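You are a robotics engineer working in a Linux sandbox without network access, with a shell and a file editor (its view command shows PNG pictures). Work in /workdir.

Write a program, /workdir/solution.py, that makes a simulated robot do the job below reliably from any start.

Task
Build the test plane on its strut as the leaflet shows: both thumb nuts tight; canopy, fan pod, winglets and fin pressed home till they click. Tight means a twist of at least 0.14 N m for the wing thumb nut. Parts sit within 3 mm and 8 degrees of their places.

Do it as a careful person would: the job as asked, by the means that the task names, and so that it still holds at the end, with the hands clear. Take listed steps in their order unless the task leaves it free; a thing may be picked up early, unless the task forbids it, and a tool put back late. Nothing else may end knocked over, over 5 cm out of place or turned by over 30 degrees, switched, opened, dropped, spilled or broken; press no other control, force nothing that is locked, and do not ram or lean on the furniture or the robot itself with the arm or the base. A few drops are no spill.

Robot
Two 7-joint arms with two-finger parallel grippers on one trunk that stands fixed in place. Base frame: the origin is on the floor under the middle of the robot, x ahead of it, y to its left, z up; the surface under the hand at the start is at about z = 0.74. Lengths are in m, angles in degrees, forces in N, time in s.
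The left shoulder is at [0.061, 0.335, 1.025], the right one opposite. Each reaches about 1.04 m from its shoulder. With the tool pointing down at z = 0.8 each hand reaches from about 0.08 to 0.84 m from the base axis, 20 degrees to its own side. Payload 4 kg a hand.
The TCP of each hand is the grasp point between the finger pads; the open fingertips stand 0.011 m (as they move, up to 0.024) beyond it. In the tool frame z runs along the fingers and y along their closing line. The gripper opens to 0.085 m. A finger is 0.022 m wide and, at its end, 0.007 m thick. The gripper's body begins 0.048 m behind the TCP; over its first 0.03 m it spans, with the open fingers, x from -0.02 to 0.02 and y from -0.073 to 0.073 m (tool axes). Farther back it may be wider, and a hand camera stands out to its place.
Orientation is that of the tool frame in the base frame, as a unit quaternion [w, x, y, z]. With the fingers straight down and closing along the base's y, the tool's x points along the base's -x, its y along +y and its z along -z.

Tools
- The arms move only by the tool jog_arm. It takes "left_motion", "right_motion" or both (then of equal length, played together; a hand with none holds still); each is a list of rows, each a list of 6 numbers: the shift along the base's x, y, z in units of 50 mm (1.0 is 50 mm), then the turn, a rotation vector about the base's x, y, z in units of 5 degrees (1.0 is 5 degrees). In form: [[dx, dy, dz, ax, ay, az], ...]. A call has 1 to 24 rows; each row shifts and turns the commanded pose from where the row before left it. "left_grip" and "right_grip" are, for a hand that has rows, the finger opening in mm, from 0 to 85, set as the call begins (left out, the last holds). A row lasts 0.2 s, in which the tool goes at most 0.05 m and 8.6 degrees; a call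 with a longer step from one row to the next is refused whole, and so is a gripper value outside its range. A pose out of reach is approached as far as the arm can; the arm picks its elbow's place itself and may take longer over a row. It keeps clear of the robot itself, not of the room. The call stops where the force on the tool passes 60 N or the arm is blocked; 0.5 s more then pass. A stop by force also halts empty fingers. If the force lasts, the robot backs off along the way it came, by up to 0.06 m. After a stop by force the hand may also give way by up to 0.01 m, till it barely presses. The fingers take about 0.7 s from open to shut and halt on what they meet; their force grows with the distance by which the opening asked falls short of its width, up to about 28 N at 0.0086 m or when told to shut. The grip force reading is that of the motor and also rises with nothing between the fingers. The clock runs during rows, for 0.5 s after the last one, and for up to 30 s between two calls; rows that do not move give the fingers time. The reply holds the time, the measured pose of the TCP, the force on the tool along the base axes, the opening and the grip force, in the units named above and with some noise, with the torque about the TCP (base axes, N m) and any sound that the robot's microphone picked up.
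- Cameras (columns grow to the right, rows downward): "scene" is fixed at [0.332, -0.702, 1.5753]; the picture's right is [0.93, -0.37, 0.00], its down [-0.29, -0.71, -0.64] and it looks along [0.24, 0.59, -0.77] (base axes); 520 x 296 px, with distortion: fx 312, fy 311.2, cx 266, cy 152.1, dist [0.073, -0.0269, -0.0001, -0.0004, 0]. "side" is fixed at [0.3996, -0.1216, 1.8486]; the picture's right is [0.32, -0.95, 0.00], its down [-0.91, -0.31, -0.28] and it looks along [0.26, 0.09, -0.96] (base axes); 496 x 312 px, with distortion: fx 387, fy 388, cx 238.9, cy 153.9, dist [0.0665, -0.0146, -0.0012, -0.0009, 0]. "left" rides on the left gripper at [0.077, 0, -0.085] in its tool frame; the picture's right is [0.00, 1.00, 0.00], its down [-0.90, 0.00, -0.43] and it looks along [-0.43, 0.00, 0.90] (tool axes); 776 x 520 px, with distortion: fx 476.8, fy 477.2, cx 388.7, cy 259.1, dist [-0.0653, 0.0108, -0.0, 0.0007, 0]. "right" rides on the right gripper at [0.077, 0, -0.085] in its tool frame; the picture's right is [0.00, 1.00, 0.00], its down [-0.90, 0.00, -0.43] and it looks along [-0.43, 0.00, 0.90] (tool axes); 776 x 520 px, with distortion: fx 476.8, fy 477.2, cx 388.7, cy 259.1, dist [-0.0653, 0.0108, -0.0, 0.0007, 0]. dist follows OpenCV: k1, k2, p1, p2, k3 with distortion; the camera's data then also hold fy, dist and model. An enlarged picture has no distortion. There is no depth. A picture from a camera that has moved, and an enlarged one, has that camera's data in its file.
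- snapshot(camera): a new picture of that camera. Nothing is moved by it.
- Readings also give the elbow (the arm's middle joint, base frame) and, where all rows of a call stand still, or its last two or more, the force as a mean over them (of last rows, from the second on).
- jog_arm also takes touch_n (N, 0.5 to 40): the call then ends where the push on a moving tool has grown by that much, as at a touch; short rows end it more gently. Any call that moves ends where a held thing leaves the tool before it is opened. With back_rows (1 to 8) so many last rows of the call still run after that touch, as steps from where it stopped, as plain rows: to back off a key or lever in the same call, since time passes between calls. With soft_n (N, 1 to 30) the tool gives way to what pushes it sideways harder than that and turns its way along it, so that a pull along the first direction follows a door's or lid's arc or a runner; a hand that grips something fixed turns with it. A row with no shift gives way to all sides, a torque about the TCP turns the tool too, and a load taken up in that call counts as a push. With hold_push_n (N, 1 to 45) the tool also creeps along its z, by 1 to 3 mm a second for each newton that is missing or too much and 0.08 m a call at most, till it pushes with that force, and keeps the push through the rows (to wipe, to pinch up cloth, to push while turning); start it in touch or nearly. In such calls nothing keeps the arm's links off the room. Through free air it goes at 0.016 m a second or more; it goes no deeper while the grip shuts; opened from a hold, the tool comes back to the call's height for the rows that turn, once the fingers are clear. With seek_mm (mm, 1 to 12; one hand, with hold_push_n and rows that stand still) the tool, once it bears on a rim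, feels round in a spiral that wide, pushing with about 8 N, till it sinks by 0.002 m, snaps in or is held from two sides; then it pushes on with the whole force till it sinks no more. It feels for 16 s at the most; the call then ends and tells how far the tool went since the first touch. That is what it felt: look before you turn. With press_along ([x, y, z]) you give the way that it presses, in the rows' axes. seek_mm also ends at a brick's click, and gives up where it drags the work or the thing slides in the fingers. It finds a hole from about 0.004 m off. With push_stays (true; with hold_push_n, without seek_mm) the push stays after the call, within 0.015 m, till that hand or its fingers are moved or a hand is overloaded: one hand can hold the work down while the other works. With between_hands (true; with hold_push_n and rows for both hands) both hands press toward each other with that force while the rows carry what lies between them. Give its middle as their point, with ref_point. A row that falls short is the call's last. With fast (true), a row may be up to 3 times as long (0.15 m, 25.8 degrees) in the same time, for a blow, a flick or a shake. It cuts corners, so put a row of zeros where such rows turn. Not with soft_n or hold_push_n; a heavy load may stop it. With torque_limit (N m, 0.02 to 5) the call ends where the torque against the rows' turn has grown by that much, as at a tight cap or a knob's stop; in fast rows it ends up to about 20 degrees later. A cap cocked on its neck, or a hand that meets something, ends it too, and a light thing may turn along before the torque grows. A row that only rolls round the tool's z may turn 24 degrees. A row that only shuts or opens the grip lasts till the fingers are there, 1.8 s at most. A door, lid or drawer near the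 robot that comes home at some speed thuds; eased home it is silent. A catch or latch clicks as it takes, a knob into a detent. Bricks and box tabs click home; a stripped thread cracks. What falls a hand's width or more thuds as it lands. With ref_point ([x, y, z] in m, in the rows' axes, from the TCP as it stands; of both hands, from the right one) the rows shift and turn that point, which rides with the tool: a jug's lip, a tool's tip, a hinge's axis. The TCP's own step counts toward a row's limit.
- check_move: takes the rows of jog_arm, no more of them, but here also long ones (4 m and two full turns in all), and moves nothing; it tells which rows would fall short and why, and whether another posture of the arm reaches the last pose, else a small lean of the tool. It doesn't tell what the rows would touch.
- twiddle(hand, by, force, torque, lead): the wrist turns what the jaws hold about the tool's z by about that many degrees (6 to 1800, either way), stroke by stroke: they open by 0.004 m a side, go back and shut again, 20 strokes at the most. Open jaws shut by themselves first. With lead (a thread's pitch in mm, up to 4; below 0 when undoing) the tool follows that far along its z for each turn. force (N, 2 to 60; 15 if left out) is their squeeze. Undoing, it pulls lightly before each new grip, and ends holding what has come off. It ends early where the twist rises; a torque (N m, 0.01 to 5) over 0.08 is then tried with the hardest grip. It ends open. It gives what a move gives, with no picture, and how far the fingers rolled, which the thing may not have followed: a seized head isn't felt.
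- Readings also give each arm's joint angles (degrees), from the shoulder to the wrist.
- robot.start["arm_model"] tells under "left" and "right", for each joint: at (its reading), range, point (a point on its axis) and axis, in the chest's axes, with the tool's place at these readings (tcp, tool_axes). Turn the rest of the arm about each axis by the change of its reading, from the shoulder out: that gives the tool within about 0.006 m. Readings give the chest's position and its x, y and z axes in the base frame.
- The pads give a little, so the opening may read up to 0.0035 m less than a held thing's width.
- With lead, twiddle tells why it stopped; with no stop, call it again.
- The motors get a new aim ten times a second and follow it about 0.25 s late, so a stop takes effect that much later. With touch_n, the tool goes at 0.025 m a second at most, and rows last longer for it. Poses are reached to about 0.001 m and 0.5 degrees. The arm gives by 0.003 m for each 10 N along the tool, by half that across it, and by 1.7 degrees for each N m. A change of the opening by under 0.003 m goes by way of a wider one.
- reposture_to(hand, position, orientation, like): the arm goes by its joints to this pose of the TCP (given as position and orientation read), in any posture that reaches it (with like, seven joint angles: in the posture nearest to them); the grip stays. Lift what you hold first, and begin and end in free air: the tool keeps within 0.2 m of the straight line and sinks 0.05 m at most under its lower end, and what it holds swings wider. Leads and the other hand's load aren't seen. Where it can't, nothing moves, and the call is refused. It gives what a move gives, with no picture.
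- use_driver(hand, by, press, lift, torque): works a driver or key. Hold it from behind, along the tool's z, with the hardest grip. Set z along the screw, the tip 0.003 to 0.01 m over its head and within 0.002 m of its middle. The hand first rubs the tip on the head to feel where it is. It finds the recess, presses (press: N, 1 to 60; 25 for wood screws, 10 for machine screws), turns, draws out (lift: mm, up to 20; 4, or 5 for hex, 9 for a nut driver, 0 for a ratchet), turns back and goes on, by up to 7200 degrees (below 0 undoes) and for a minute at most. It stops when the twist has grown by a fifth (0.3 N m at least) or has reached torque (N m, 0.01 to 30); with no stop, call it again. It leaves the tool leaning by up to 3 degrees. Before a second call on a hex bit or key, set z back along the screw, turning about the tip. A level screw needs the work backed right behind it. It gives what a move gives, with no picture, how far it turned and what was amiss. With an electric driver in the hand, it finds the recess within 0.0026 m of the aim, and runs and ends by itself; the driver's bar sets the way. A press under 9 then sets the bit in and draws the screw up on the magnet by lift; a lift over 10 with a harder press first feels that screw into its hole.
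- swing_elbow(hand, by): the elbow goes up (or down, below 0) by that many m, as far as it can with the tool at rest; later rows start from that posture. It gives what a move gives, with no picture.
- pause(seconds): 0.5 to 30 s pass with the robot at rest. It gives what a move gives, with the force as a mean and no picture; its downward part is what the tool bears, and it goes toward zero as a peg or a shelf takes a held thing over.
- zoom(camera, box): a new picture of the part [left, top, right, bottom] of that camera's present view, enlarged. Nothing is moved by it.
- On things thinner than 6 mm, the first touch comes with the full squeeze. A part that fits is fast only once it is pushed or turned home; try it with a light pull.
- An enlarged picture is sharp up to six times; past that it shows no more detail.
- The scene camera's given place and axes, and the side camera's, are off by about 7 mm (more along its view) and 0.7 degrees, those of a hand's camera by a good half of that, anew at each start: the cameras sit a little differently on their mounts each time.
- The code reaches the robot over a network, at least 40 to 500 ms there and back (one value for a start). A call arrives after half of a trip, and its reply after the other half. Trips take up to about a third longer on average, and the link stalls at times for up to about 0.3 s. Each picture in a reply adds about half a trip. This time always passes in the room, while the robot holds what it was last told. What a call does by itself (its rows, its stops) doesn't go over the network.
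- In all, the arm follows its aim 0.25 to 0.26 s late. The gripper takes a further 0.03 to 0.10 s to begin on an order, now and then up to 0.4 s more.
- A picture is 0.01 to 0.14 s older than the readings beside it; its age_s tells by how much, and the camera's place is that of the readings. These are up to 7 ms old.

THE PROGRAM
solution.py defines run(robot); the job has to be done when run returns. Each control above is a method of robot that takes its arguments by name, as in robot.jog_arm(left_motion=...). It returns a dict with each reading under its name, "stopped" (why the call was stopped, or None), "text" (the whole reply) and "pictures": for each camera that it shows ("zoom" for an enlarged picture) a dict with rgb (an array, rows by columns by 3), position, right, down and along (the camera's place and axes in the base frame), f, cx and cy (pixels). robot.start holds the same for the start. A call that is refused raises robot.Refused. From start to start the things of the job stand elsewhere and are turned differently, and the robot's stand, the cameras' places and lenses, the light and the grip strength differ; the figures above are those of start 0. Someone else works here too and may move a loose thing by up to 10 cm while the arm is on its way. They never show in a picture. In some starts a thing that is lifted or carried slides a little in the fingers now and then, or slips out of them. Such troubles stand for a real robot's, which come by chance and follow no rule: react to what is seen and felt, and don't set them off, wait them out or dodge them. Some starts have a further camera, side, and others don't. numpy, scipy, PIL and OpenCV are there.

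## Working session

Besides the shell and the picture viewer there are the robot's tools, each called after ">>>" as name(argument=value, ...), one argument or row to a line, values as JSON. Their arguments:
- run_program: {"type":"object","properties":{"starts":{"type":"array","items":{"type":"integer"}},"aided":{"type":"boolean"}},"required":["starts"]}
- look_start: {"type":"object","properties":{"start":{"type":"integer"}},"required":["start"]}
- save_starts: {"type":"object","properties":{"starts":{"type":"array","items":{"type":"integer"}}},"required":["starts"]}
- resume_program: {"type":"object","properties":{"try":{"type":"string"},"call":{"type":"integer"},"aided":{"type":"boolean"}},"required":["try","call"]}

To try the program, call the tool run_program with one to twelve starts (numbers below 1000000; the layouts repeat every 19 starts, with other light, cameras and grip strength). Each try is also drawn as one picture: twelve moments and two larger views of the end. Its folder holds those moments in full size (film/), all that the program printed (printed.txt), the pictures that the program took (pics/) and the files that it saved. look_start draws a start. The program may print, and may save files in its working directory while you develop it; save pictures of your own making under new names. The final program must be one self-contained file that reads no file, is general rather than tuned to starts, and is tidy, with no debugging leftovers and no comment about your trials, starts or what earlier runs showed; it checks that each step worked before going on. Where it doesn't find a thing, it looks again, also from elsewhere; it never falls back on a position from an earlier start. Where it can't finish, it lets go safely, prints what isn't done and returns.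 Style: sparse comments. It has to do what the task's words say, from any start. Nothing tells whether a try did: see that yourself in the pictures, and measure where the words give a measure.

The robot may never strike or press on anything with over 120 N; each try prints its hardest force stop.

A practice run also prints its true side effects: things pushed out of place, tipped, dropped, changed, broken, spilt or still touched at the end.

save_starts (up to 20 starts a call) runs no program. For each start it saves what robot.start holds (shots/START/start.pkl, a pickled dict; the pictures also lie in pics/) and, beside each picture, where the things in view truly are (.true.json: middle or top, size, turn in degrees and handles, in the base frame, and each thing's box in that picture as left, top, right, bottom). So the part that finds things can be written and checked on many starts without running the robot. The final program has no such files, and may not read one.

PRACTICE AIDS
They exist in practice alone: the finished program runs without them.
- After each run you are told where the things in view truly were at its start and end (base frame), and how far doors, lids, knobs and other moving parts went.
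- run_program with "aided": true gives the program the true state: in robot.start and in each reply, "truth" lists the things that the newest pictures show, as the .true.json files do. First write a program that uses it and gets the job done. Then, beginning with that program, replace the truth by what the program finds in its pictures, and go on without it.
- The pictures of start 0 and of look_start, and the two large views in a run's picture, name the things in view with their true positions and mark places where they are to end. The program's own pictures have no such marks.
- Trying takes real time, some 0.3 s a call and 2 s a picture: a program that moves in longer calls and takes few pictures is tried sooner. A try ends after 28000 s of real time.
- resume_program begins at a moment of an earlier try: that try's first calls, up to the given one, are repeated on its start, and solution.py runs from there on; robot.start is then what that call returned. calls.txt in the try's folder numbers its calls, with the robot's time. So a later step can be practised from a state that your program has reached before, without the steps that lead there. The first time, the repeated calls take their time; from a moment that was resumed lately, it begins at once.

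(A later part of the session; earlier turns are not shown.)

```bash
cd /workdir; ls; wc -l src/*.py dbg.py; cat mk.sh; cat src/g_build.py
```

```text
_all.py
allplan.sh
colours.pkl
dbg.py
dbg_plan.py
dev.py
e4.py
e5.py
e6.py
e7.py
exp_lib.py
exp_lib2.py
f1.pkl
f1.py
f2.pkl
f2.py
f3.py
f4.py
f5.py
g1.py
g2.py
g3.py
h1.py
h2.py
h3.py
h4.py
h5.py
h6.py
h7.py
lay.py
mk.sh
mont.py
old
pics
runs
shots
sim_plan.py
solution.py
src
start0
t5.py
tab.py
  224 src/a_geometry.py
  130 src/b_shapes.py
  238 src/c_vision.py
  187 src/d_hand.py
  235 src/e_scene.py
  350 src/f_plan.py
  335 src/g_build.py
   97 dbg.py
 1796 total
#!/bin/bash
# mk.sh [RESUME expr] [STOP_AT expr] [extra files]
cd /workdir; r=${1:-None}; s=${2:-None}; shift; shift; (cat src/*.py dbg.py; echo "RESUME=$r; STOP_AT=$s"; cat /dev/null "$@") > solution.py; python3 -c "import solution"; python3 -m pyflakes solution.py 2>/dev/null | head; date


# ---------------------------------------------------------------- the job

class Dropped(Trouble):
    """The part has left the fingers."""


class Builder:
    def __init__(self, robot):
        self.hands = [Hand(robot, side, robot.start) for side in ("left", "right")]
        self.scene = self.planner = None
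        self.wide_views, self.tight = [], set()

    # Looking

    def use(self, hand):
        for other in self.hands:
            if other is not hand and norm(other.aim[:3, 3] - other.home[:3, 3]) > 0.02:
                other.travel([other.home])
        return hand

    def nearer_first(self, point):
        return sorted(self.hands, key=lambda hand: norm(point - hand.shoulder))

    def look(self, target, distance, yaw, lean, hands=None, radius=None):
        """A picture of the target from the side `yaw`, or None if no hand gets there."""
        for hand in hands or self.nearer_first(target):
            T = hand.viewpoint(target, distance, yaw, lean)
            if T is None:
                continue
            if self.planner and self.planner.space(None).gap(steps([T, hand.overhead(T)]), gripper(85), 0, 0.01) < 4 * MM:
                continue
            self.use(hand).travel([T], grip=85)
            if radius:
                return hand.picture(target, radius)
            self.wide_views.append(hand.picture())
            return self.wide_views[-1]
        return None

    def overviews(self, plane):
        for along, x in ((-0.3, 0.5), (-0.3, 0.77), (0.27, 0.77), (0.27, 0.5)):
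            yield np.r_[x, plane[1, 3] + along, TABLE_Z], 0.42, 0, 20

    def survey(self):
        for hand in sorted(self.hands, key=lambda hand: abs(hand.at[1, 3] - hand.shoulder[1])):
            hand.reposture(hand.viewpoint(np.r_[0.62, 0.8 * hand.shoulder[1], TABLE_Z], 0.5, 0, 25.4))
            self.wide_views.append(hand.picture())
        plane = find_fuselage(self.wide_views)
        for y in (0, 0.5, -0.5):
            if plane is None:
                self.look(np.r_[0.62, y, TABLE_Z], 0.42, 0, 20)
                plane = find_fuselage(self.wide_views)
        if plane is None:
            raise Trouble("the fuselage is not to be seen")
        fits, overviews = [], list(self.overviews(plane))
        for hand in self.hands[::-1]:
            for overview in [o for o in overviews if self.nearer_first(o[0])[0] is hand]:
                self.look(*overview)
            for yaw, distance in ((-125, 0.3), (-45, 0.19), (45, 0.3), (125, 0.19)):
                self.look(plane[:3, 3], distance, heading(plane[:3, 3] - hand.shoulder) + yaw, 0, [hand])
            fits.append(calibrate([view for view in self.wide_views if view.mount is hand.mount], plane))
        if min(fit.score for fit in fits) < 0.4:
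            raise Trouble("the cameras' pictures do not fit the fuselage")
        plane = shifted(fits[0].T, (fits[1].T - fits[0].T)[:3, 3] / 2)
        for hand, fit in zip(self.hands[::-1], fits):
            hand.offset = (fit.T - plane)[:3, 3] * [1, 1, 0]
            hand.aim = shifted(hand.aim, -hand.offset)
            for view in self.wide_views:
                if view.mount is hand.mount:
                    view.stated = shifted(view.stated, -hand.offset)
        scene = self.scene = Scene(plane, leaflet())
        scene.find_rack(self.wide_views)
        for part in scene.parts:
            if part.T is None and part.kind in ASKEW:
                scene.recognise(part, self.wide_views)
        self.map_floor()
        self.planner = Planner(scene, self.hands)

    def map_floor(self):
        self.scene.floor = Floor(self.wide_views, self.scene.things() + self.scene.traces)

    def lookouts(self, near):
        plane = self.scene.plane
        if near is not None:
            for yaw in (0, 90, -90):
                yield np.r_[near[:2], TABLE_Z], 0.3, yaw, 15 * (not yaw)
        yield from self.overviews(plane)
        for yaw, along in itertools.product((180, 90, -90, 0), (-0.15, 0.1)):
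            yield apply(plane, [along, 0, -DECK_HEIGHT]), 0.3, yaw, -15
        for x, along in itertools.product((0.36, 0.92), (-0.45, -0.15, 0.15, 0.4)):
            yield np.r_[x, plane[1, 3] + along, TABLE_Z], 0.36, 0, 20

    def search(self, part):
        """Looks for a lost part where it was last, then everywhere."""
        scene, views = self.scene, []
        for lookout in self.lookouts(part.last_seen):
            view = self.look(*lookout)
            views += [view] * (view is not None)
            if view and scene.rack is None:
                scene.find_rack(views)
            for fallen in (False, True):
                if view and part.T is None and len(views) > 1 and (fallen or part.kind in ASKEW):
                    scene.recognise(part, views[-4:], fallen)
            if part.T is not None:
                return self.map_floor()
        raise Trouble(f"the {part.kind} is not to be found")

    def tell_ends(self, part):
        """Sees from its flank which end of the canopy slopes more."""
        flank, others = heading(part.T[:3, 1]), self.scene.things([part])
        for lean, distance, yaw in itertools.product((-30, -15), (0.24, 0.32), (0, 180, 25, 155, -25, 205)):
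            for hand in self.nearer_first(part.centre):
                T = hand.viewpoint(part.centre, distance, flank + yaw, lean)
                if T is None or angle((T @ CAMERA_IN_TOOL)[:3, 2] * [1, 1, 0], part.T[:3, 1]) % 150 > 30:
                    continue
                hand.lens.stated = T @ CAMERA_IN_TOOL
                if hand.lens.T[2, 2] < -0.8 or shown_share(hand.lens, part.shape, part.T, others) < 0.9:
                    continue
                view = self.look(part.centre, distance, flank + yaw, lean, [hand], 0.06)
                if view:
                    best, other = self.scene.either_end(part, part.T, [view], [2, 1.5, 1, 0.7])
                    if best.score < 0.25:
                        part.lose(part.centre)
                        raise Trouble("the canopy has moved")
                    if best.score > other.score + 0.08:
                        part.T, part.end_known = best.T, True
                        return

    # Handling

    def carry(self, hand, width, way_in, way_out=()):
        try:
            hand.travel(way_in, way_out)
        finally:
            self.still_held(hand, width)

    def still_held(self, hand, width):
        if hand.opening < max(1.5, width / 2 - 3) or "left the" in (hand.reply["stopped"] or ""):
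            raise Dropped("a part slipped out of the fingers")

    def leave(self, hand, way):
        """Opens the fingers and withdraws them."""
        hand.grip(max(way.opening, hand.opening + 7))
        shift = (hand.at - way.poses[0])[:3, 3]
        hand.follow([(hand.within_reach(shifted(T, shift)), 20 * MM) for T in way.poses[1:]])

    def pick(self, part, move):
        """Takes the part; gives the poses by which it is to be lifted."""
        hand, (way, out), planned = self.use(move.hand), move.pick, part.T
        hand.travel(way.poses[-1:], grip=way.opening)
        if not self.scene.check(part, hand.picture(part.centre, part.shape.radius + 0.02)):
            part.lose(part.centre)
            raise Trouble(f"the {part.kind} has moved")
        distance, turning = apart(planned, part.T)
        if distance > 4 * MM or turning > 5:
            raise Trouble(f"the {part.kind} lies otherwise than planned")
        poses = [hand.within_reach(part.T @ inv(planned) @ T, 3 * MM) for T in way.poses]
        poses[0] = shifted(poses[0], EZ * max(0, -self.scene.floor.gap_under(
            apply(poses[0], gripper(round(move.grasp.width)).corners)) + 0.4 * MM).clip(0, 2 * MM))
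        hand.follow([(T, 8 * MM) for T in poses[-2::-1]], touch_n=4)
        reached = apart(hand.at, poses[0])[0] < 2.5 * MM
        if reached:
            hand.grip(0)
            hand.jog([STILL])
        least = min(pinch[1] for pinch in PINCHES[part.kind]) if not move.grasp.square else move.grasp.width
        if not reached or not max(1.5, least - 3.5) < hand.opening < move.grasp.width + 3 + 3 * (not move.grasp.square):
            if reached:
                hand.grip(way.opening)
            hand.follow([(T, 20 * MM) for T in poses[1:] if not reached or T is not poses[0]])
            if not part.racked:
                part.lose(part.centre)
            raise Trouble(f"the fingers missed the {part.kind}")
        shift = (hand.at - out.poses[0])[:3, 3]
        return [hand.within_reach(pose(T[:3, 3] + shift, hand.aim[:3, :3]), 3 * MM) for T in out.poses[1:]]

    def in_hand(self, hand, part, hold, view):
        """The part's pose in the tool frame, as the view shows it."""
        slack = np.kron(np.eye(2), hand.at[:3, :3]) * [1.5e-3, 3e-4, 1.5e-3, 0.006, 0.06, 0.006]
        fit = fit_edges([view], part.shape, hand.at @ hold, slack, [3, 2, 1.5, 1, 0.7, 0.5])
        return inv(hand.at) @ fit.T

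    def set_down(self, part, move, hold):
        hand, (way, out) = move.hand, move.put
        goal = move.goal @ inv(hold)
        hand.line(shifted(goal, 7 * MM * EZ), 15 * MM)
        self.still_held(hand, move.grasp.width)
        hand.line(shifted(goal, -2 * MM * EZ), 1.5 * MM, touch_n=1.5)
        self.leave(hand, way)
        self.scene.settle(part, move.landing, [])
        view = hand.picture(part.centre, part.shape.radius + 0.03)
        if not (move.grasp.square and self.scene.check(part, view)):
            known, before = part.end_known, part.T
            part.lose(part.centre)
            self.scene.recognise(part, [view])
            if known and part.T is not None:
                half_turn = turned(part.T, turn(EZ, 180), part.centre)
                part.T, part.end_known = min(part.T, half_turn, key=lambda T: apart(T, before)[1]), True

    def insert(self, part, place, move, hold):
        """Brings the held part into its place; gives its pose in the tool frame."""
        hand, travel = move.hand, place.depth - place.short
        for attempt in range(6):
            if attempt % 2 == 0:
                held = hand.at @ hold
                view = hand.picture((apply(held, part.shape.middle) + self.scene.seat(place)[:3, 3]) / 2,
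                                    max(part.shape.radius, 0.04) + 0.02)
                hold = self.in_hand(hand, part, hold, view)
                base = self.scene.aligned(place, view, [(part.shape, hand.at @ hold)])
                seat = shifted(base @ place.T, place.short * EZ) @ move.offset
                goal, up = seat @ inv(hold), seat[:3, 2]
            hand.line(shifted(goal, (travel + 3 * MM) * up), 10 * MM)
            self.still_held(hand, move.grasp.width)
            hand.line(shifted(goal, -2 * MM * up * (not place.short)), 3 * MM, touch_n=5)
            if (hand.at - goal)[:3, 3] @ up > 0.5 * travel and attempt >= 3:
                hand.push(-up, 8, seek_mm=3)
            self.still_held(hand, move.grasp.width)
            if (hand.at - goal)[:3, 3] @ up < 0.5 * travel:
                return goal, up
            hand.line(hand.within_reach(shifted(goal, (travel + (3 if attempt % 2 == 0 else 15) * MM) * up), 3 * MM), 10 * MM)
        raise Trouble(f"the {part.kind} does not go into its place")

    def mount(self, part, place, move, hold):
        hand = move.hand
        hand.heard.clear()
        goal, up = self.insert(part, place, move, hold)
        for force in (10, 18, 26) if place.clicks else (8,):
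            if "snap" not in hand.heard and (place.clicks or (hand.at - goal)[:3, 3] @ up > 1.5 * MM):
                hand.push(-up, force)
        part.clicked = "snap" in hand.heard
        self.leave(hand, move.put[0])
        seat = self.scene.seat(place) @ pose(R=turn(EZ, heading(move.offset[:3, 0])))
        self.verify(part, place, hand, shifted(seat, EZ * place.short * (part.kind == "thumb nut")))

    def verify(self, part, place, hand, T):
        """Measures the part in its place against its base."""
        scene = self.scene
        view = hand.picture(apply(T, part.shape.middle), max(part.shape.radius, 0.04) + 0.02)
        seen = scene.aligned(place, view, [(part.shape, T)], [part]) @ inv(scene.base(place)[1])
        others = [(shape, seen @ P) for shape, P in scene.things([part])]
        fit = fit_edges([view], part.shape, seen @ T, [1e-3, 1e-3, 1e-3, 0.02, 0.02, 0.02 * (part.kind not in ROUND)],
                        [2, 1.5, 1, 0.7], others)
        part.T, part.mounted, part.racked = inv(seen) @ fit.T, True, False
        scene.filled[place] = part

    def shift(self, part, place, move):
        hand, start = move.hand, part.T
        way_out = self.pick(part, move)
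        hold = inv(hand.at) @ part.T
        if move.grasp.square:
            hold = turned(hold, swing(hold[:3, :3] @ move.grasp.T[:3, 1], EY), np.zeros(3))
            hold = shifted(hold, -EY * (hold @ move.grasp.T)[1, 3])
        part.T = None
        try:
            self.carry(hand, move.grasp.width, move.put[1].poses[:0:-1], way_out)
            if move.offset is None:
                self.set_down(part, move, hold)
            else:
                self.mount(part, place, move, hold)
        except Dropped:
            part.lose(hand.at[:3, 3])
            raise

    def tighten(self, place):
        nut, seat = self.scene.filled[place], self.scene.seat(place)
        space, options = self.planner.space(nut), []
        for hand, tilt in itertools.product(self.hands, np.arange(0, 6, 0.5)):
            arm = seat[:3, 3] - hand.shoulder
            R = turn(unit(cross(arm, EZ)), tilt) @ turn(EZ, heading(arm)) @ UPRIGHT
            T = pose(seat[:3, 3] + (4.9 + 4) * MM * EZ - tip_beyond(19.7) * MM * R[:, 2], R)
            options.append((hand.strain(T) + tilt, hand, T))
        _, hand, T = min(options, key=lambda option: option[0])
        self.use(hand).travel([hand.within_reach(shifted(T, 0.04 * EZ))], grip=29)
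        if not hand.line(T, 8 * MM, touch_n=4):
            raise Trouble("the fingers do not get round the thumb nut")
        for _ in range(8):
            reply = hand.take(hand.robot.twiddle(hand=hand.side, by=720, lead=0.8, torque=0.2))
            hand.aim = hand.at
            if "torque asked" in reply["text"]:
                self.tight.add(place)
                break
            hand.line(pose(np.r_[T[:2, 3], hand.at[2, 3]], T[:3, :3]))
        hand.line(hand.within_reach(shifted(hand.at, 0.06 * EZ)))
        self.verify(nut, place, hand, seat)

    def step(self, place):
        """One move towards filling the place."""
        scene = self.scene
        parts = [p for p in scene.parts if p.kind == place.kind and not p.mounted]
        for part in scene.parts:
            if part.T is None and (part in parts or place.kind in PROPPED):
                self.search(part)
        if place.kind == "canopy" and not parts[0].end_known:
            self.tell_ends(parts[0])
        if place.kind == "canopy" and not parts[0].end_known:
            choice = parts[0], self.planner.relay(parts[0], place)
        else:
            choice = self.planner.choose(place)
        if not choice or not choice[1]:
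            parts[0].lose(parts[0].centre)
            raise Trouble(f"no way to take the {place.kind}")
        self.shift(choice[0], place, choice[1])

    def fill(self, place):
        trouble = Trouble(f"the {place.kind} does not get to its place")
        for _ in range(10):
            try:
                self.step(place)
            except Trouble as error:
                trouble = error
                print("Trying again:", error)
            if place in self.scene.filled:
                return
        raise trouble

    def build(self):
        nuts = [place for place in self.scene.places if place.kind == "thumb nut"]
        for place in self.scene.places:
            if place not in self.scene.filled:
                self.fill(place)
            if place is nuts[-1]:
                for nut in nuts[::-1]:
                    if nut not in self.tight:
                        self.tighten(nut)


def run(robot):
    builder = Builder(robot)
    try:
        builder.survey()
        builder.build()
        print("The test plane is built.")
    except (Trouble, robot.Refused) as error:
        print("Not finished:", error)
    builder.use(None)
```

```bash
cd /workdir; cat src/a_geometry.py src/b_shapes.py
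```

```text
"""Builds the test plane on its strut, step by step as the leaflet shows."""
import functools
import itertools

import cv2
import numpy as np
from scipy.spatial import ConvexHull
from scipy.spatial.transform import Rotation

MM, TABLE_Z = 0.001, 0.74
EX, EY, EZ = np.eye(3)
UPRIGHT = np.diag([1.0, -1.0, -1.0])


# ---------------------------------------------------------------- geometry

def cross(a, b):
    return np.array([a[1] * b[2] - a[2] * b[1], a[2] * b[0] - a[0] * b[2], a[0] * b[1] - a[1] * b[0]])


def turn(axis, degrees):
    return cv2.Rodrigues(np.radians(degrees) * np.asarray(axis, float))[0]


def rotvec(R):
    return Rotation.from_matrix(R).as_rotvec(degrees=True)


def norm(v):
    return np.sqrt(np.einsum("...i,...i", v, v))


def unit(v):
    return v / (norm(v)[..., None] + 1e-12)


def angle(a, b):
    return np.degrees(np.arctan2(norm(cross(a, b)), a @ b))


def swing(a, b):
    """The least turn that takes direction a to b."""
    axis = cross(a, b)
    return turn(unit(axis if norm(axis) > 1e-9 else cross(a, EY + 0.01)), angle(a, b))


def heading(v):
    return np.degrees(np.arctan2(v[1], v[0]))


def within(points, low, high):
    inside = (points > low) & (points < high)
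    return inside[:, 0] & inside[:, 1] & inside[:, 2]


def pose(p=(0, 0, 0), R=None):
    T = np.eye(4)
    T[:3, 3] = p
    if R is not None:
        T[:3, :3] = R
    return T


def inv(T):
    return pose(-T[:3, :3].T @ T[:3, 3], T[:3, :3].T)


def apply(T, points):
    return np.asarray(points) @ T[:3, :3].T + T[:3, 3]


def shifted(T, shift):
    return pose(shift) @ T


def turned(T, R, centre):
    return pose(centre, R) @ shifted(T, -centre)


def apart(A, B):
    """Distance and angle between two poses."""
    return norm(A[:3, 3] - B[:3, 3]), norm(rotvec(A[:3, :3] @ B[:3, :3].T))


class Solid:
    """The convex hull of points given in mm."""

    def __init__(self, points, colour="dark", edges=True):
        points = np.asarray(points, float) * MM
        self.hull = ConvexHull(points)
        self.corners = points[self.hull.vertices]
        self.planes = self.hull.equations[np.unique(self.hull.equations.round(5), axis=0, return_index=True)[1]]
        self.colour, self.has_edges = colour, edges

    def edges(self):
        hull = self.hull
        for i, (face, others) in enumerate(zip(hull.simplices, hull.neighbors)):
            for k, j in enumerate(others):
                n1, n2 = hull.equations[i, :3], hull.equations[j, :3]
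                if i < j and n1 @ n2 < 0.99999:
                    a, b = hull.points[np.delete(face, k)]
                    yield a, b, n1, n2, n1 @ n2 < 0.6

    def skin(self, gap):
        points = []
        for face in self.hull.points[self.hull.simplices]:
            sides = norm(face - np.roll(face, 1, 0))
            a, b, c = np.roll(face, 2 - sides.argmin(), 0)
            u, v = np.meshgrid(*(np.linspace(0, 1, int(1.5 * side / gap) + 2) for side in (sides.max(), sides.min())))
            points.append(a + np.outer(u, b - a) + np.outer(u * v, c - b))
        return np.vstack(points)


def box(x, y, z, colour="dark", edges=True):
    spans = [(-s, s) if np.isscalar(s) else s for s in (x, y, z)]
    return Solid(list(itertools.product(*spans)), colour, edges)


def ring(x, y, z, r, n=20):
    a = np.linspace(0, 2 * np.pi, n, endpoint=False)
    return np.c_[x + r * np.cos(a), y + r * np.sin(a), np.full(n, z)]


def rod(x, y, rings, colour="dark", edges=True, n=20):
    return Solid(np.vstack([ring(x, y, z, r, n) for z, r in rings]), colour, edges)


def oblong(x, y, z, half_x, half_y, corner=0.0):
    if not corner:
        return np.array([[x + i * half_x, y + j * half_y, z] for i, j in ((1, 1), (-1, 1), (-1, -1), (1, -1))])
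    points = []
    for k, centre in enumerate(oblong(x, y, z, half_x - corner, half_y - corner)):
        a = np.radians(90 * k + np.arange(0, 91, 30))
        points.append(centre + corner * np.c_[np.cos(a), np.sin(a), 0 * a])
    return np.vstack(points)


class Shape:
    """Convex solids, and marks: closed outlines that face along a normal."""

    def __init__(self, solids, marks=(), gap=1.5):
        self.solids = solids
        lines = [e for s in solids if s.has_edges for e in s.edges()]
        for outline, normal in marks:
            outline = np.asarray(outline) * MM
            lines += [(a, b, normal, normal, True) for a, b in zip(outline, np.roll(outline, 1, 0))]
        rows = []
        for a, b, n1, n2, sharp in lines:
            n = max(1, int(norm(b - a) / (gap * MM)))
            at = a + np.outer((np.arange(n) + 0.5) / n, b - a)
            rows.append(np.c_[at, np.tile(np.r_[unit(b - a), n1, n2, sharp], (n, 1))])
        rows = np.vstack(rows) if rows else np.zeros((0, 13))
        self.at, self.along, self.n1, self.n2 = (rows[:, i:i + 3] for i in (0, 3, 6, 9))
        self.sharp = rows[:, 12] > 0
        self.corners = np.vstack([s.corners for s in solids])
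        self.middle = (self.corners.min(0) + self.corners.max(0)) / 2
        self.radius = norm(self.corners - self.middle).max()
        self.centres = np.array([(s.corners.min(0) + s.corners.max(0)) / 2 for s in solids])
        self.radii = np.array([norm(s.corners - c).max() for s, c in zip(solids, self.centres)])

    def skin(self):
        gap = 3 * MM
        points = np.vstack([self.corners] + [s.skin(gap) for s in self.solids])
        return points[np.unique(np.floor(points / gap) @ [1, 1e3, 1e6], return_index=True)[1]]

    def sample(self):
        return np.vstack([self.corners, self.skin[::len(self.skin) // 1500 + 1]])

    def rests(self):
        """The directions that point up when it lies on a table, the steadiest first."""
        centre = np.average([s.corners.mean(0) for s in self.solids], 0, [s.hull.volume for s in self.solids])
        hull, found = ConvexHull(self.corners), {}
        for face, plane in zip(hull.points[hull.simplices], hull.equations):
            sides = np.cross(np.roll(face, 1, 0) - face, centre - face) @ plane[:3]
            if sides.min() > -1e-9 or sides.max() < 1e-9:
                found[tuple(plane[:3].round(2))] = -plane[:3] @ centre - plane[3], -plane[:3]
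        return [up for _, up in sorted(found.values(), key=lambda rest: rest[0])[:8]]

    def resting(self, up, yaw, point, level):
        """The pose in which it lies on that level with its middle over the point."""
        R = turn(EZ, yaw) @ swing(up, EZ)
        return pose(np.r_[(point - R @ self.middle)[:2], level - (self.corners @ up).min()], R)

    def landed(self, T, up):
        """The pose after it has settled on the table from T, with `up` upwards."""
        T = turned(T, swing(T[:3, :3] @ up, EZ), apply(T, self.middle))
        return shifted(T, EZ * (TABLE_Z - apply(T, self.corners)[:, 2].min()))

    def hides(self, points, eye, grow=-0.3 * MM):
        """Which of the points are hidden from the eye (all in the shape's own frame)."""
        hidden = np.zeros(len(points), bool)
        way = eye - points
        to = self.centres[:, None] - points
        nearest = np.clip((to * way).sum(2) / (way ** 2).sum(1), 0, 1)
        passing = norm(nearest[..., None] * way - to) < self.radii[:, None] + abs(grow)
        for i in np.flatnonzero(passing.any(1)):
            solid, near = self.solids[i], np.flatnonzero(passing[i] & ~hidden)
            height = points[near] @ solid.planes[:, :3].T + solid.planes[:, 3] - grow
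            rate = way[near] @ solid.planes[:, :3].T
            t = -height / np.where(np.abs(rate) < 1e-12, 1e-12, rate)
            enter = np.where(rate < 0, t, 0).max(1)
            leave = np.where(rate >= 0, t, 1).min(1)
            hidden[near] |= np.maximum(enter, 0) < leave
        return hidden

    def seen_edges(self, eye):
        way = unit(eye - self.at)
        f1, f2 = (self.n1 * way).sum(1), (self.n2 * way).sum(1)
        keep = np.flatnonzero((f1 * f2 < 0) | (self.sharp & (f1 > 0.05) & (f2 > 0.05)))
        return keep[~self.hides(self.at[keep], eye)]


def joined(things, origin):
    """Several shapes at their poses as one, in the frame `origin`."""
    things = [(shape, inv(origin) @ T) for shape, T in things]
    whole = Shape([Solid(apply(T, s.corners) / MM, s.colour, False) for shape, T in things for s in shape.solids])
    whole.at = np.vstack([apply(T, shape.at) for shape, T in things])
    whole.along, whole.n1, whole.n2 = (np.vstack([getattr(shape, name) @ T[:3, :3].T for shape, T in things])
                                       for name in ("along", "n1", "n2"))
    whole.sharp = np.concatenate([shape.sharp for shape, _ in things])
    return whole


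# ------------------------------------------------- the kit, in mm, x forward

def blade(outline, half, colour, edges=True):
    return Solid([(x, s * half, z) for x, z in outline for s in (1, -1)], colour, edges)


def tube(x0, x1, z, r, colour, edges=True):
    return Solid([(x, a, z + b) for a, b, _ in ring(0, 0, 0, r, 24) for x in (x0, x1)], colour, edges)


def brick(half_x, half_y, height, corner, colour):
    return Shape([Solid(np.vstack([oblong(0, 0, z, half_x, half_y, corner) for z in (0, height)]), colour)])


def fuselage_shape():
    def rib(x, half, top, depth):
        return [(x, s * half * w, top - depth * d) for s in (1, -1) for w, d in ((0.8, 0), (1, 0.3), (1, 0.7), (0.6, 1))]

    body = (rib(-128, 9.5, 0, 15) + rib(-90, 17, 0, 26) + rib(-35, 24, 0, 36) + rib(138, 24, 0, 36)
            + rib(154, 20.5, -2, 31) + rib(166, 12, -6, 22))
    solids = [Solid(body, "white", False), Solid(rib(166, 12, -6, 22) + rib(177, 2, -15, 4), "orange", False),
              tube(-161, -128, -7, 5, "dark", False), box((-200.6, -160.9), 21.9, (-13.5, 0), "dark"),
              box((46.2, 139.9), 15.9, (0, 5.3), "wood"), box(60.2, 34.5, (-80, -74), "white", False),
              box(20, 7, (-74, -30), "white", False)]
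    for s in (1, -1):
        solids += [box(24, sorted((s * 20.9, s * 48.1)), (-6, 0.01), "white"),
                   rod(STUD_X, s * STUD_Y, [(0, 2), (21, 2)], "white", False, 8),
                   rod(TAIL_X, s * 16, [(0, 2), (4, 2), (8, 0.8)], "white", False, 8)]
    holes = [(-56.35, 0, 0, 12, 6.1), (-92.4, 0, 0, 12, 6.1), (-117.5, 0, 0, 3, 3), (58.8, 0, 5.3, 7.35, 12.3),
             (93.05, 0, 5.3, 22.5, 11.8), (127.35, 0, 5.3, 7.3, 11.3), (TAIL_X, 0, 0, 10, 2.2)]
    return Shape(solids, [(oblong(*h), EZ) for h in holes], 2)


def wing_shape():
    def rib(y, front, back, thick):
        foil = (0, .3), (.03, 0), (1, 0), (1, .08), (.7, .6), (.45, .93), (.3, 1), (.15, .88), (.05, .62)
        return [(front + (back - front) * u, y, thick * v) for u, v in foil]

    root, band, tip = (25.1, -33.2, 7.9), (19.4, -28.6, 7.5), (17.3, -26.9, 7.3)
    solids = [Solid(rib(50, *root) + rib(-50, *root) + rib(112, *band) + rib(-112, *band), "white"),
              Solid(np.r_[oblong(-2.2, 0, 22.6, 20, 9, 3), oblong(-2.2, 0, 2, 21, 9.5, 3)], "white")]
    marks = [(oblong(-2.1, 0, 22.6, 10, 2.8), EZ)]
    for s in (1, -1):
        solids += [Solid(rib(s * 112, *band) + rib(s * 135.2, *tip), "orange"),
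                   box((-25.9, 16), sorted((s * 135.2, s * 147.2)), (0, 10.7), "orange")]
        marks += [(oblong(-4.1, s * 141.2, 10.7, 8.9, 2.6), EZ), (ring(0, s * STUD_Y, 9.2, 8.7), EZ),
                  (ring(0, s * STUD_Y, 9.2, 3, 12), EZ)]
    return Shape(solids, marks, 2)


def tailplane_shape():
    outline = (20.2, 22.1), (6.1, 62.3), (-18.1, 62.3), (-20.2, 22.1)
    plate = Solid([(x, s * y, z) for x, y in outline for s in (1, -1) for z in (0, 4.5)], "orange")
    return Shape([plate], [(oblong(0, 0, 4.5, 9.3, 2.2), EZ)] + [(ring(0, y, 4.5, 2.3, 12), EZ) for y in (16, -16)])


def canopy_shape():
    levels = (0, 0, 50.3, 19.2), (-0.8, 12.7, 49.5, 19.2), (-1.8, 17.2, 46.9, 17.5), (-4, 21.5, 39.2, 13)
    return Shape([Solid(np.vstack([oblong(x, 0, z, a, b, 5.4) for x, z, a, b in levels]), "navy")])


def servo_shape():
    ears = [box(x, 5.9, (15, 17.1), "dark") for x in ((-16, -11.4), (11.4, 16))]
    labels = [box(8, y, (4, 11), "yellow", False) for y in ((-5.9, -5.8), (5.8, 5.9))]
    return Shape(ears + labels + [box(11.4, 5.9, (0, 22.4), "dark"), rod(5.5, 0, [(22.4, 5.7), (28, 5.7)], "dark"),
                         rod(5.5, 0, [(28, 5.7), (29.5, 5.7)], "white")], gap=1)


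def rack_shape():
    return Shape([box(24, (-152, 72), (0, 17), "dark")], [(oblong(0, 50.3, 17, 10, 3.5), EZ)], 2)


STUD_X, STUD_Y, TAIL_X = 3.8, 38.0, -180.75
DECK_HEIGHT = 80 * MM
FUSELAGE, RACK = fuselage_shape(), rack_shape()
SHAPES = {
    "nose weight": brick(7, 11, 22, 0.3, "yellow"),
    "battery": brick(22, 11.5, 29.5, 1.5, "yellow"),
    "receiver": brick(7, 12, 29.6, 1.2, "green"),
    "servo": servo_shape(),
    "canopy": canopy_shape(),
    "tailplane": tailplane_shape(),
    "wing": wing_shape(),
    "thumb nut": Shape([rod(0, 0, [(3.5, 9.85), (11.6, 9.85)], "red", n=24), rod(0, 0, [(0, 6.2), (3.5, 6.2)], "red")],
                       [(ring(0, 0, 11.6, 2.9, 12), EZ)]),
    "winglet": Shape([blade([(-16, 6.3), (16, 6.3), (-7.8, 38.1), (-21.1, 38.1)], 2, "red"),
                      box(8, 2, (0, 6.3), "red")], gap=1),
    "fan pod": Shape([tube(-20, 14, 31, 15, "dark"), tube(14, 21.1, 31, 15.4, "orange"),
                      box(13.7, 4.5, (10.4, 17), "dark"), box(9, 2.4, (0, 10.4), "dark")]),
    "aerial": Shape([rod(0, 0, [(9.6, 4.9), (24.5, 4.9), (29.3, 3.3)], "dark"),
                     rod(0, 0, [(29.3, 3.3), (54, 2.9), (56, 1.8)], "dark"),
                     rod(0, 0, [(0, 2.4), (9.6, 2.4)], "yellow")], gap=1),
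    "fin": Shape([blade([(-20, 12.4), (20, 12.4), (-6, 68.5), (-24, 68.5)], 2, "navy"),
                  box(9, 2, (0, 12.4), "navy")], gap=1),
}


# ---------------------------------------------------------------- the hand

CAMERA_IN_TOOL = pose([0.0768, 0, -0.0843], turn(EY, -25.42) @ turn(EZ, 90))


def tip_beyond(opening):
    """How far the fingertips stand beyond the TCP (mm) at this opening (mm)."""
    return np.sqrt(57.15 ** 2 - (opening / 2 - 6) ** 2) - 32.4


@functools.cache
def gripper(opening, whole=True):
    """The fingers in the tool frame, with or without the wrist and camera behind them."""
    w, tip = opening / 2, tip_beyond(opening)
    elbow = 68 + w * 0.12, -62 - w * 0.55

    def link(half, *outline):
        return [Solid([(x, s * y, z) for y, z in outline for x in (half, -half)], edges=False) for s in (1, -1)]

    pad = [(x * a, u, tip - h) for a, h in ((7, 0), (9.8, 1.2), (11, 4), (11, 37.5)) for x in (1, -1) for u in (0, 6.7)]
    solids = [Solid([(x, s * (w + u), z) for x, u, z in pad], edges=False) for s in (1, -1)]
    solids += link(13, (w + 6, tip - 6), (w + 12, tip - 6), (w + 14, tip - 12), (w + 14, tip - 40), (w + 6, tip - 40))
    solids += link(18, (w, tip - 38), (w + 14, tip - 38), (w + 32, tip - 45), (w + 33, tip - 56), elbow,
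                   (elbow[0] - 6, elbow[1] - 10), (30, -100), (5, -85), (w - 1, tip - 50))
    if whole:
        camera = [(x, y, z) for x, z in ((63, -95), (89, -81), (100, -104), (73, -116), (38, -126), (38, -114))
                  for y in (21, -21)]
        solids += [box(19.5, 32, (-100, -49), edges=False), rod(0, 0, [(-98, 39), (-310, 44)], edges=False, n=12),
                   Solid(camera, edges=False), box((-57, 82), 47, (-168, -140), edges=False),
                   box((-56, -35), 20, (-120, -78), edges=False)]
    return Shape(solids)
```

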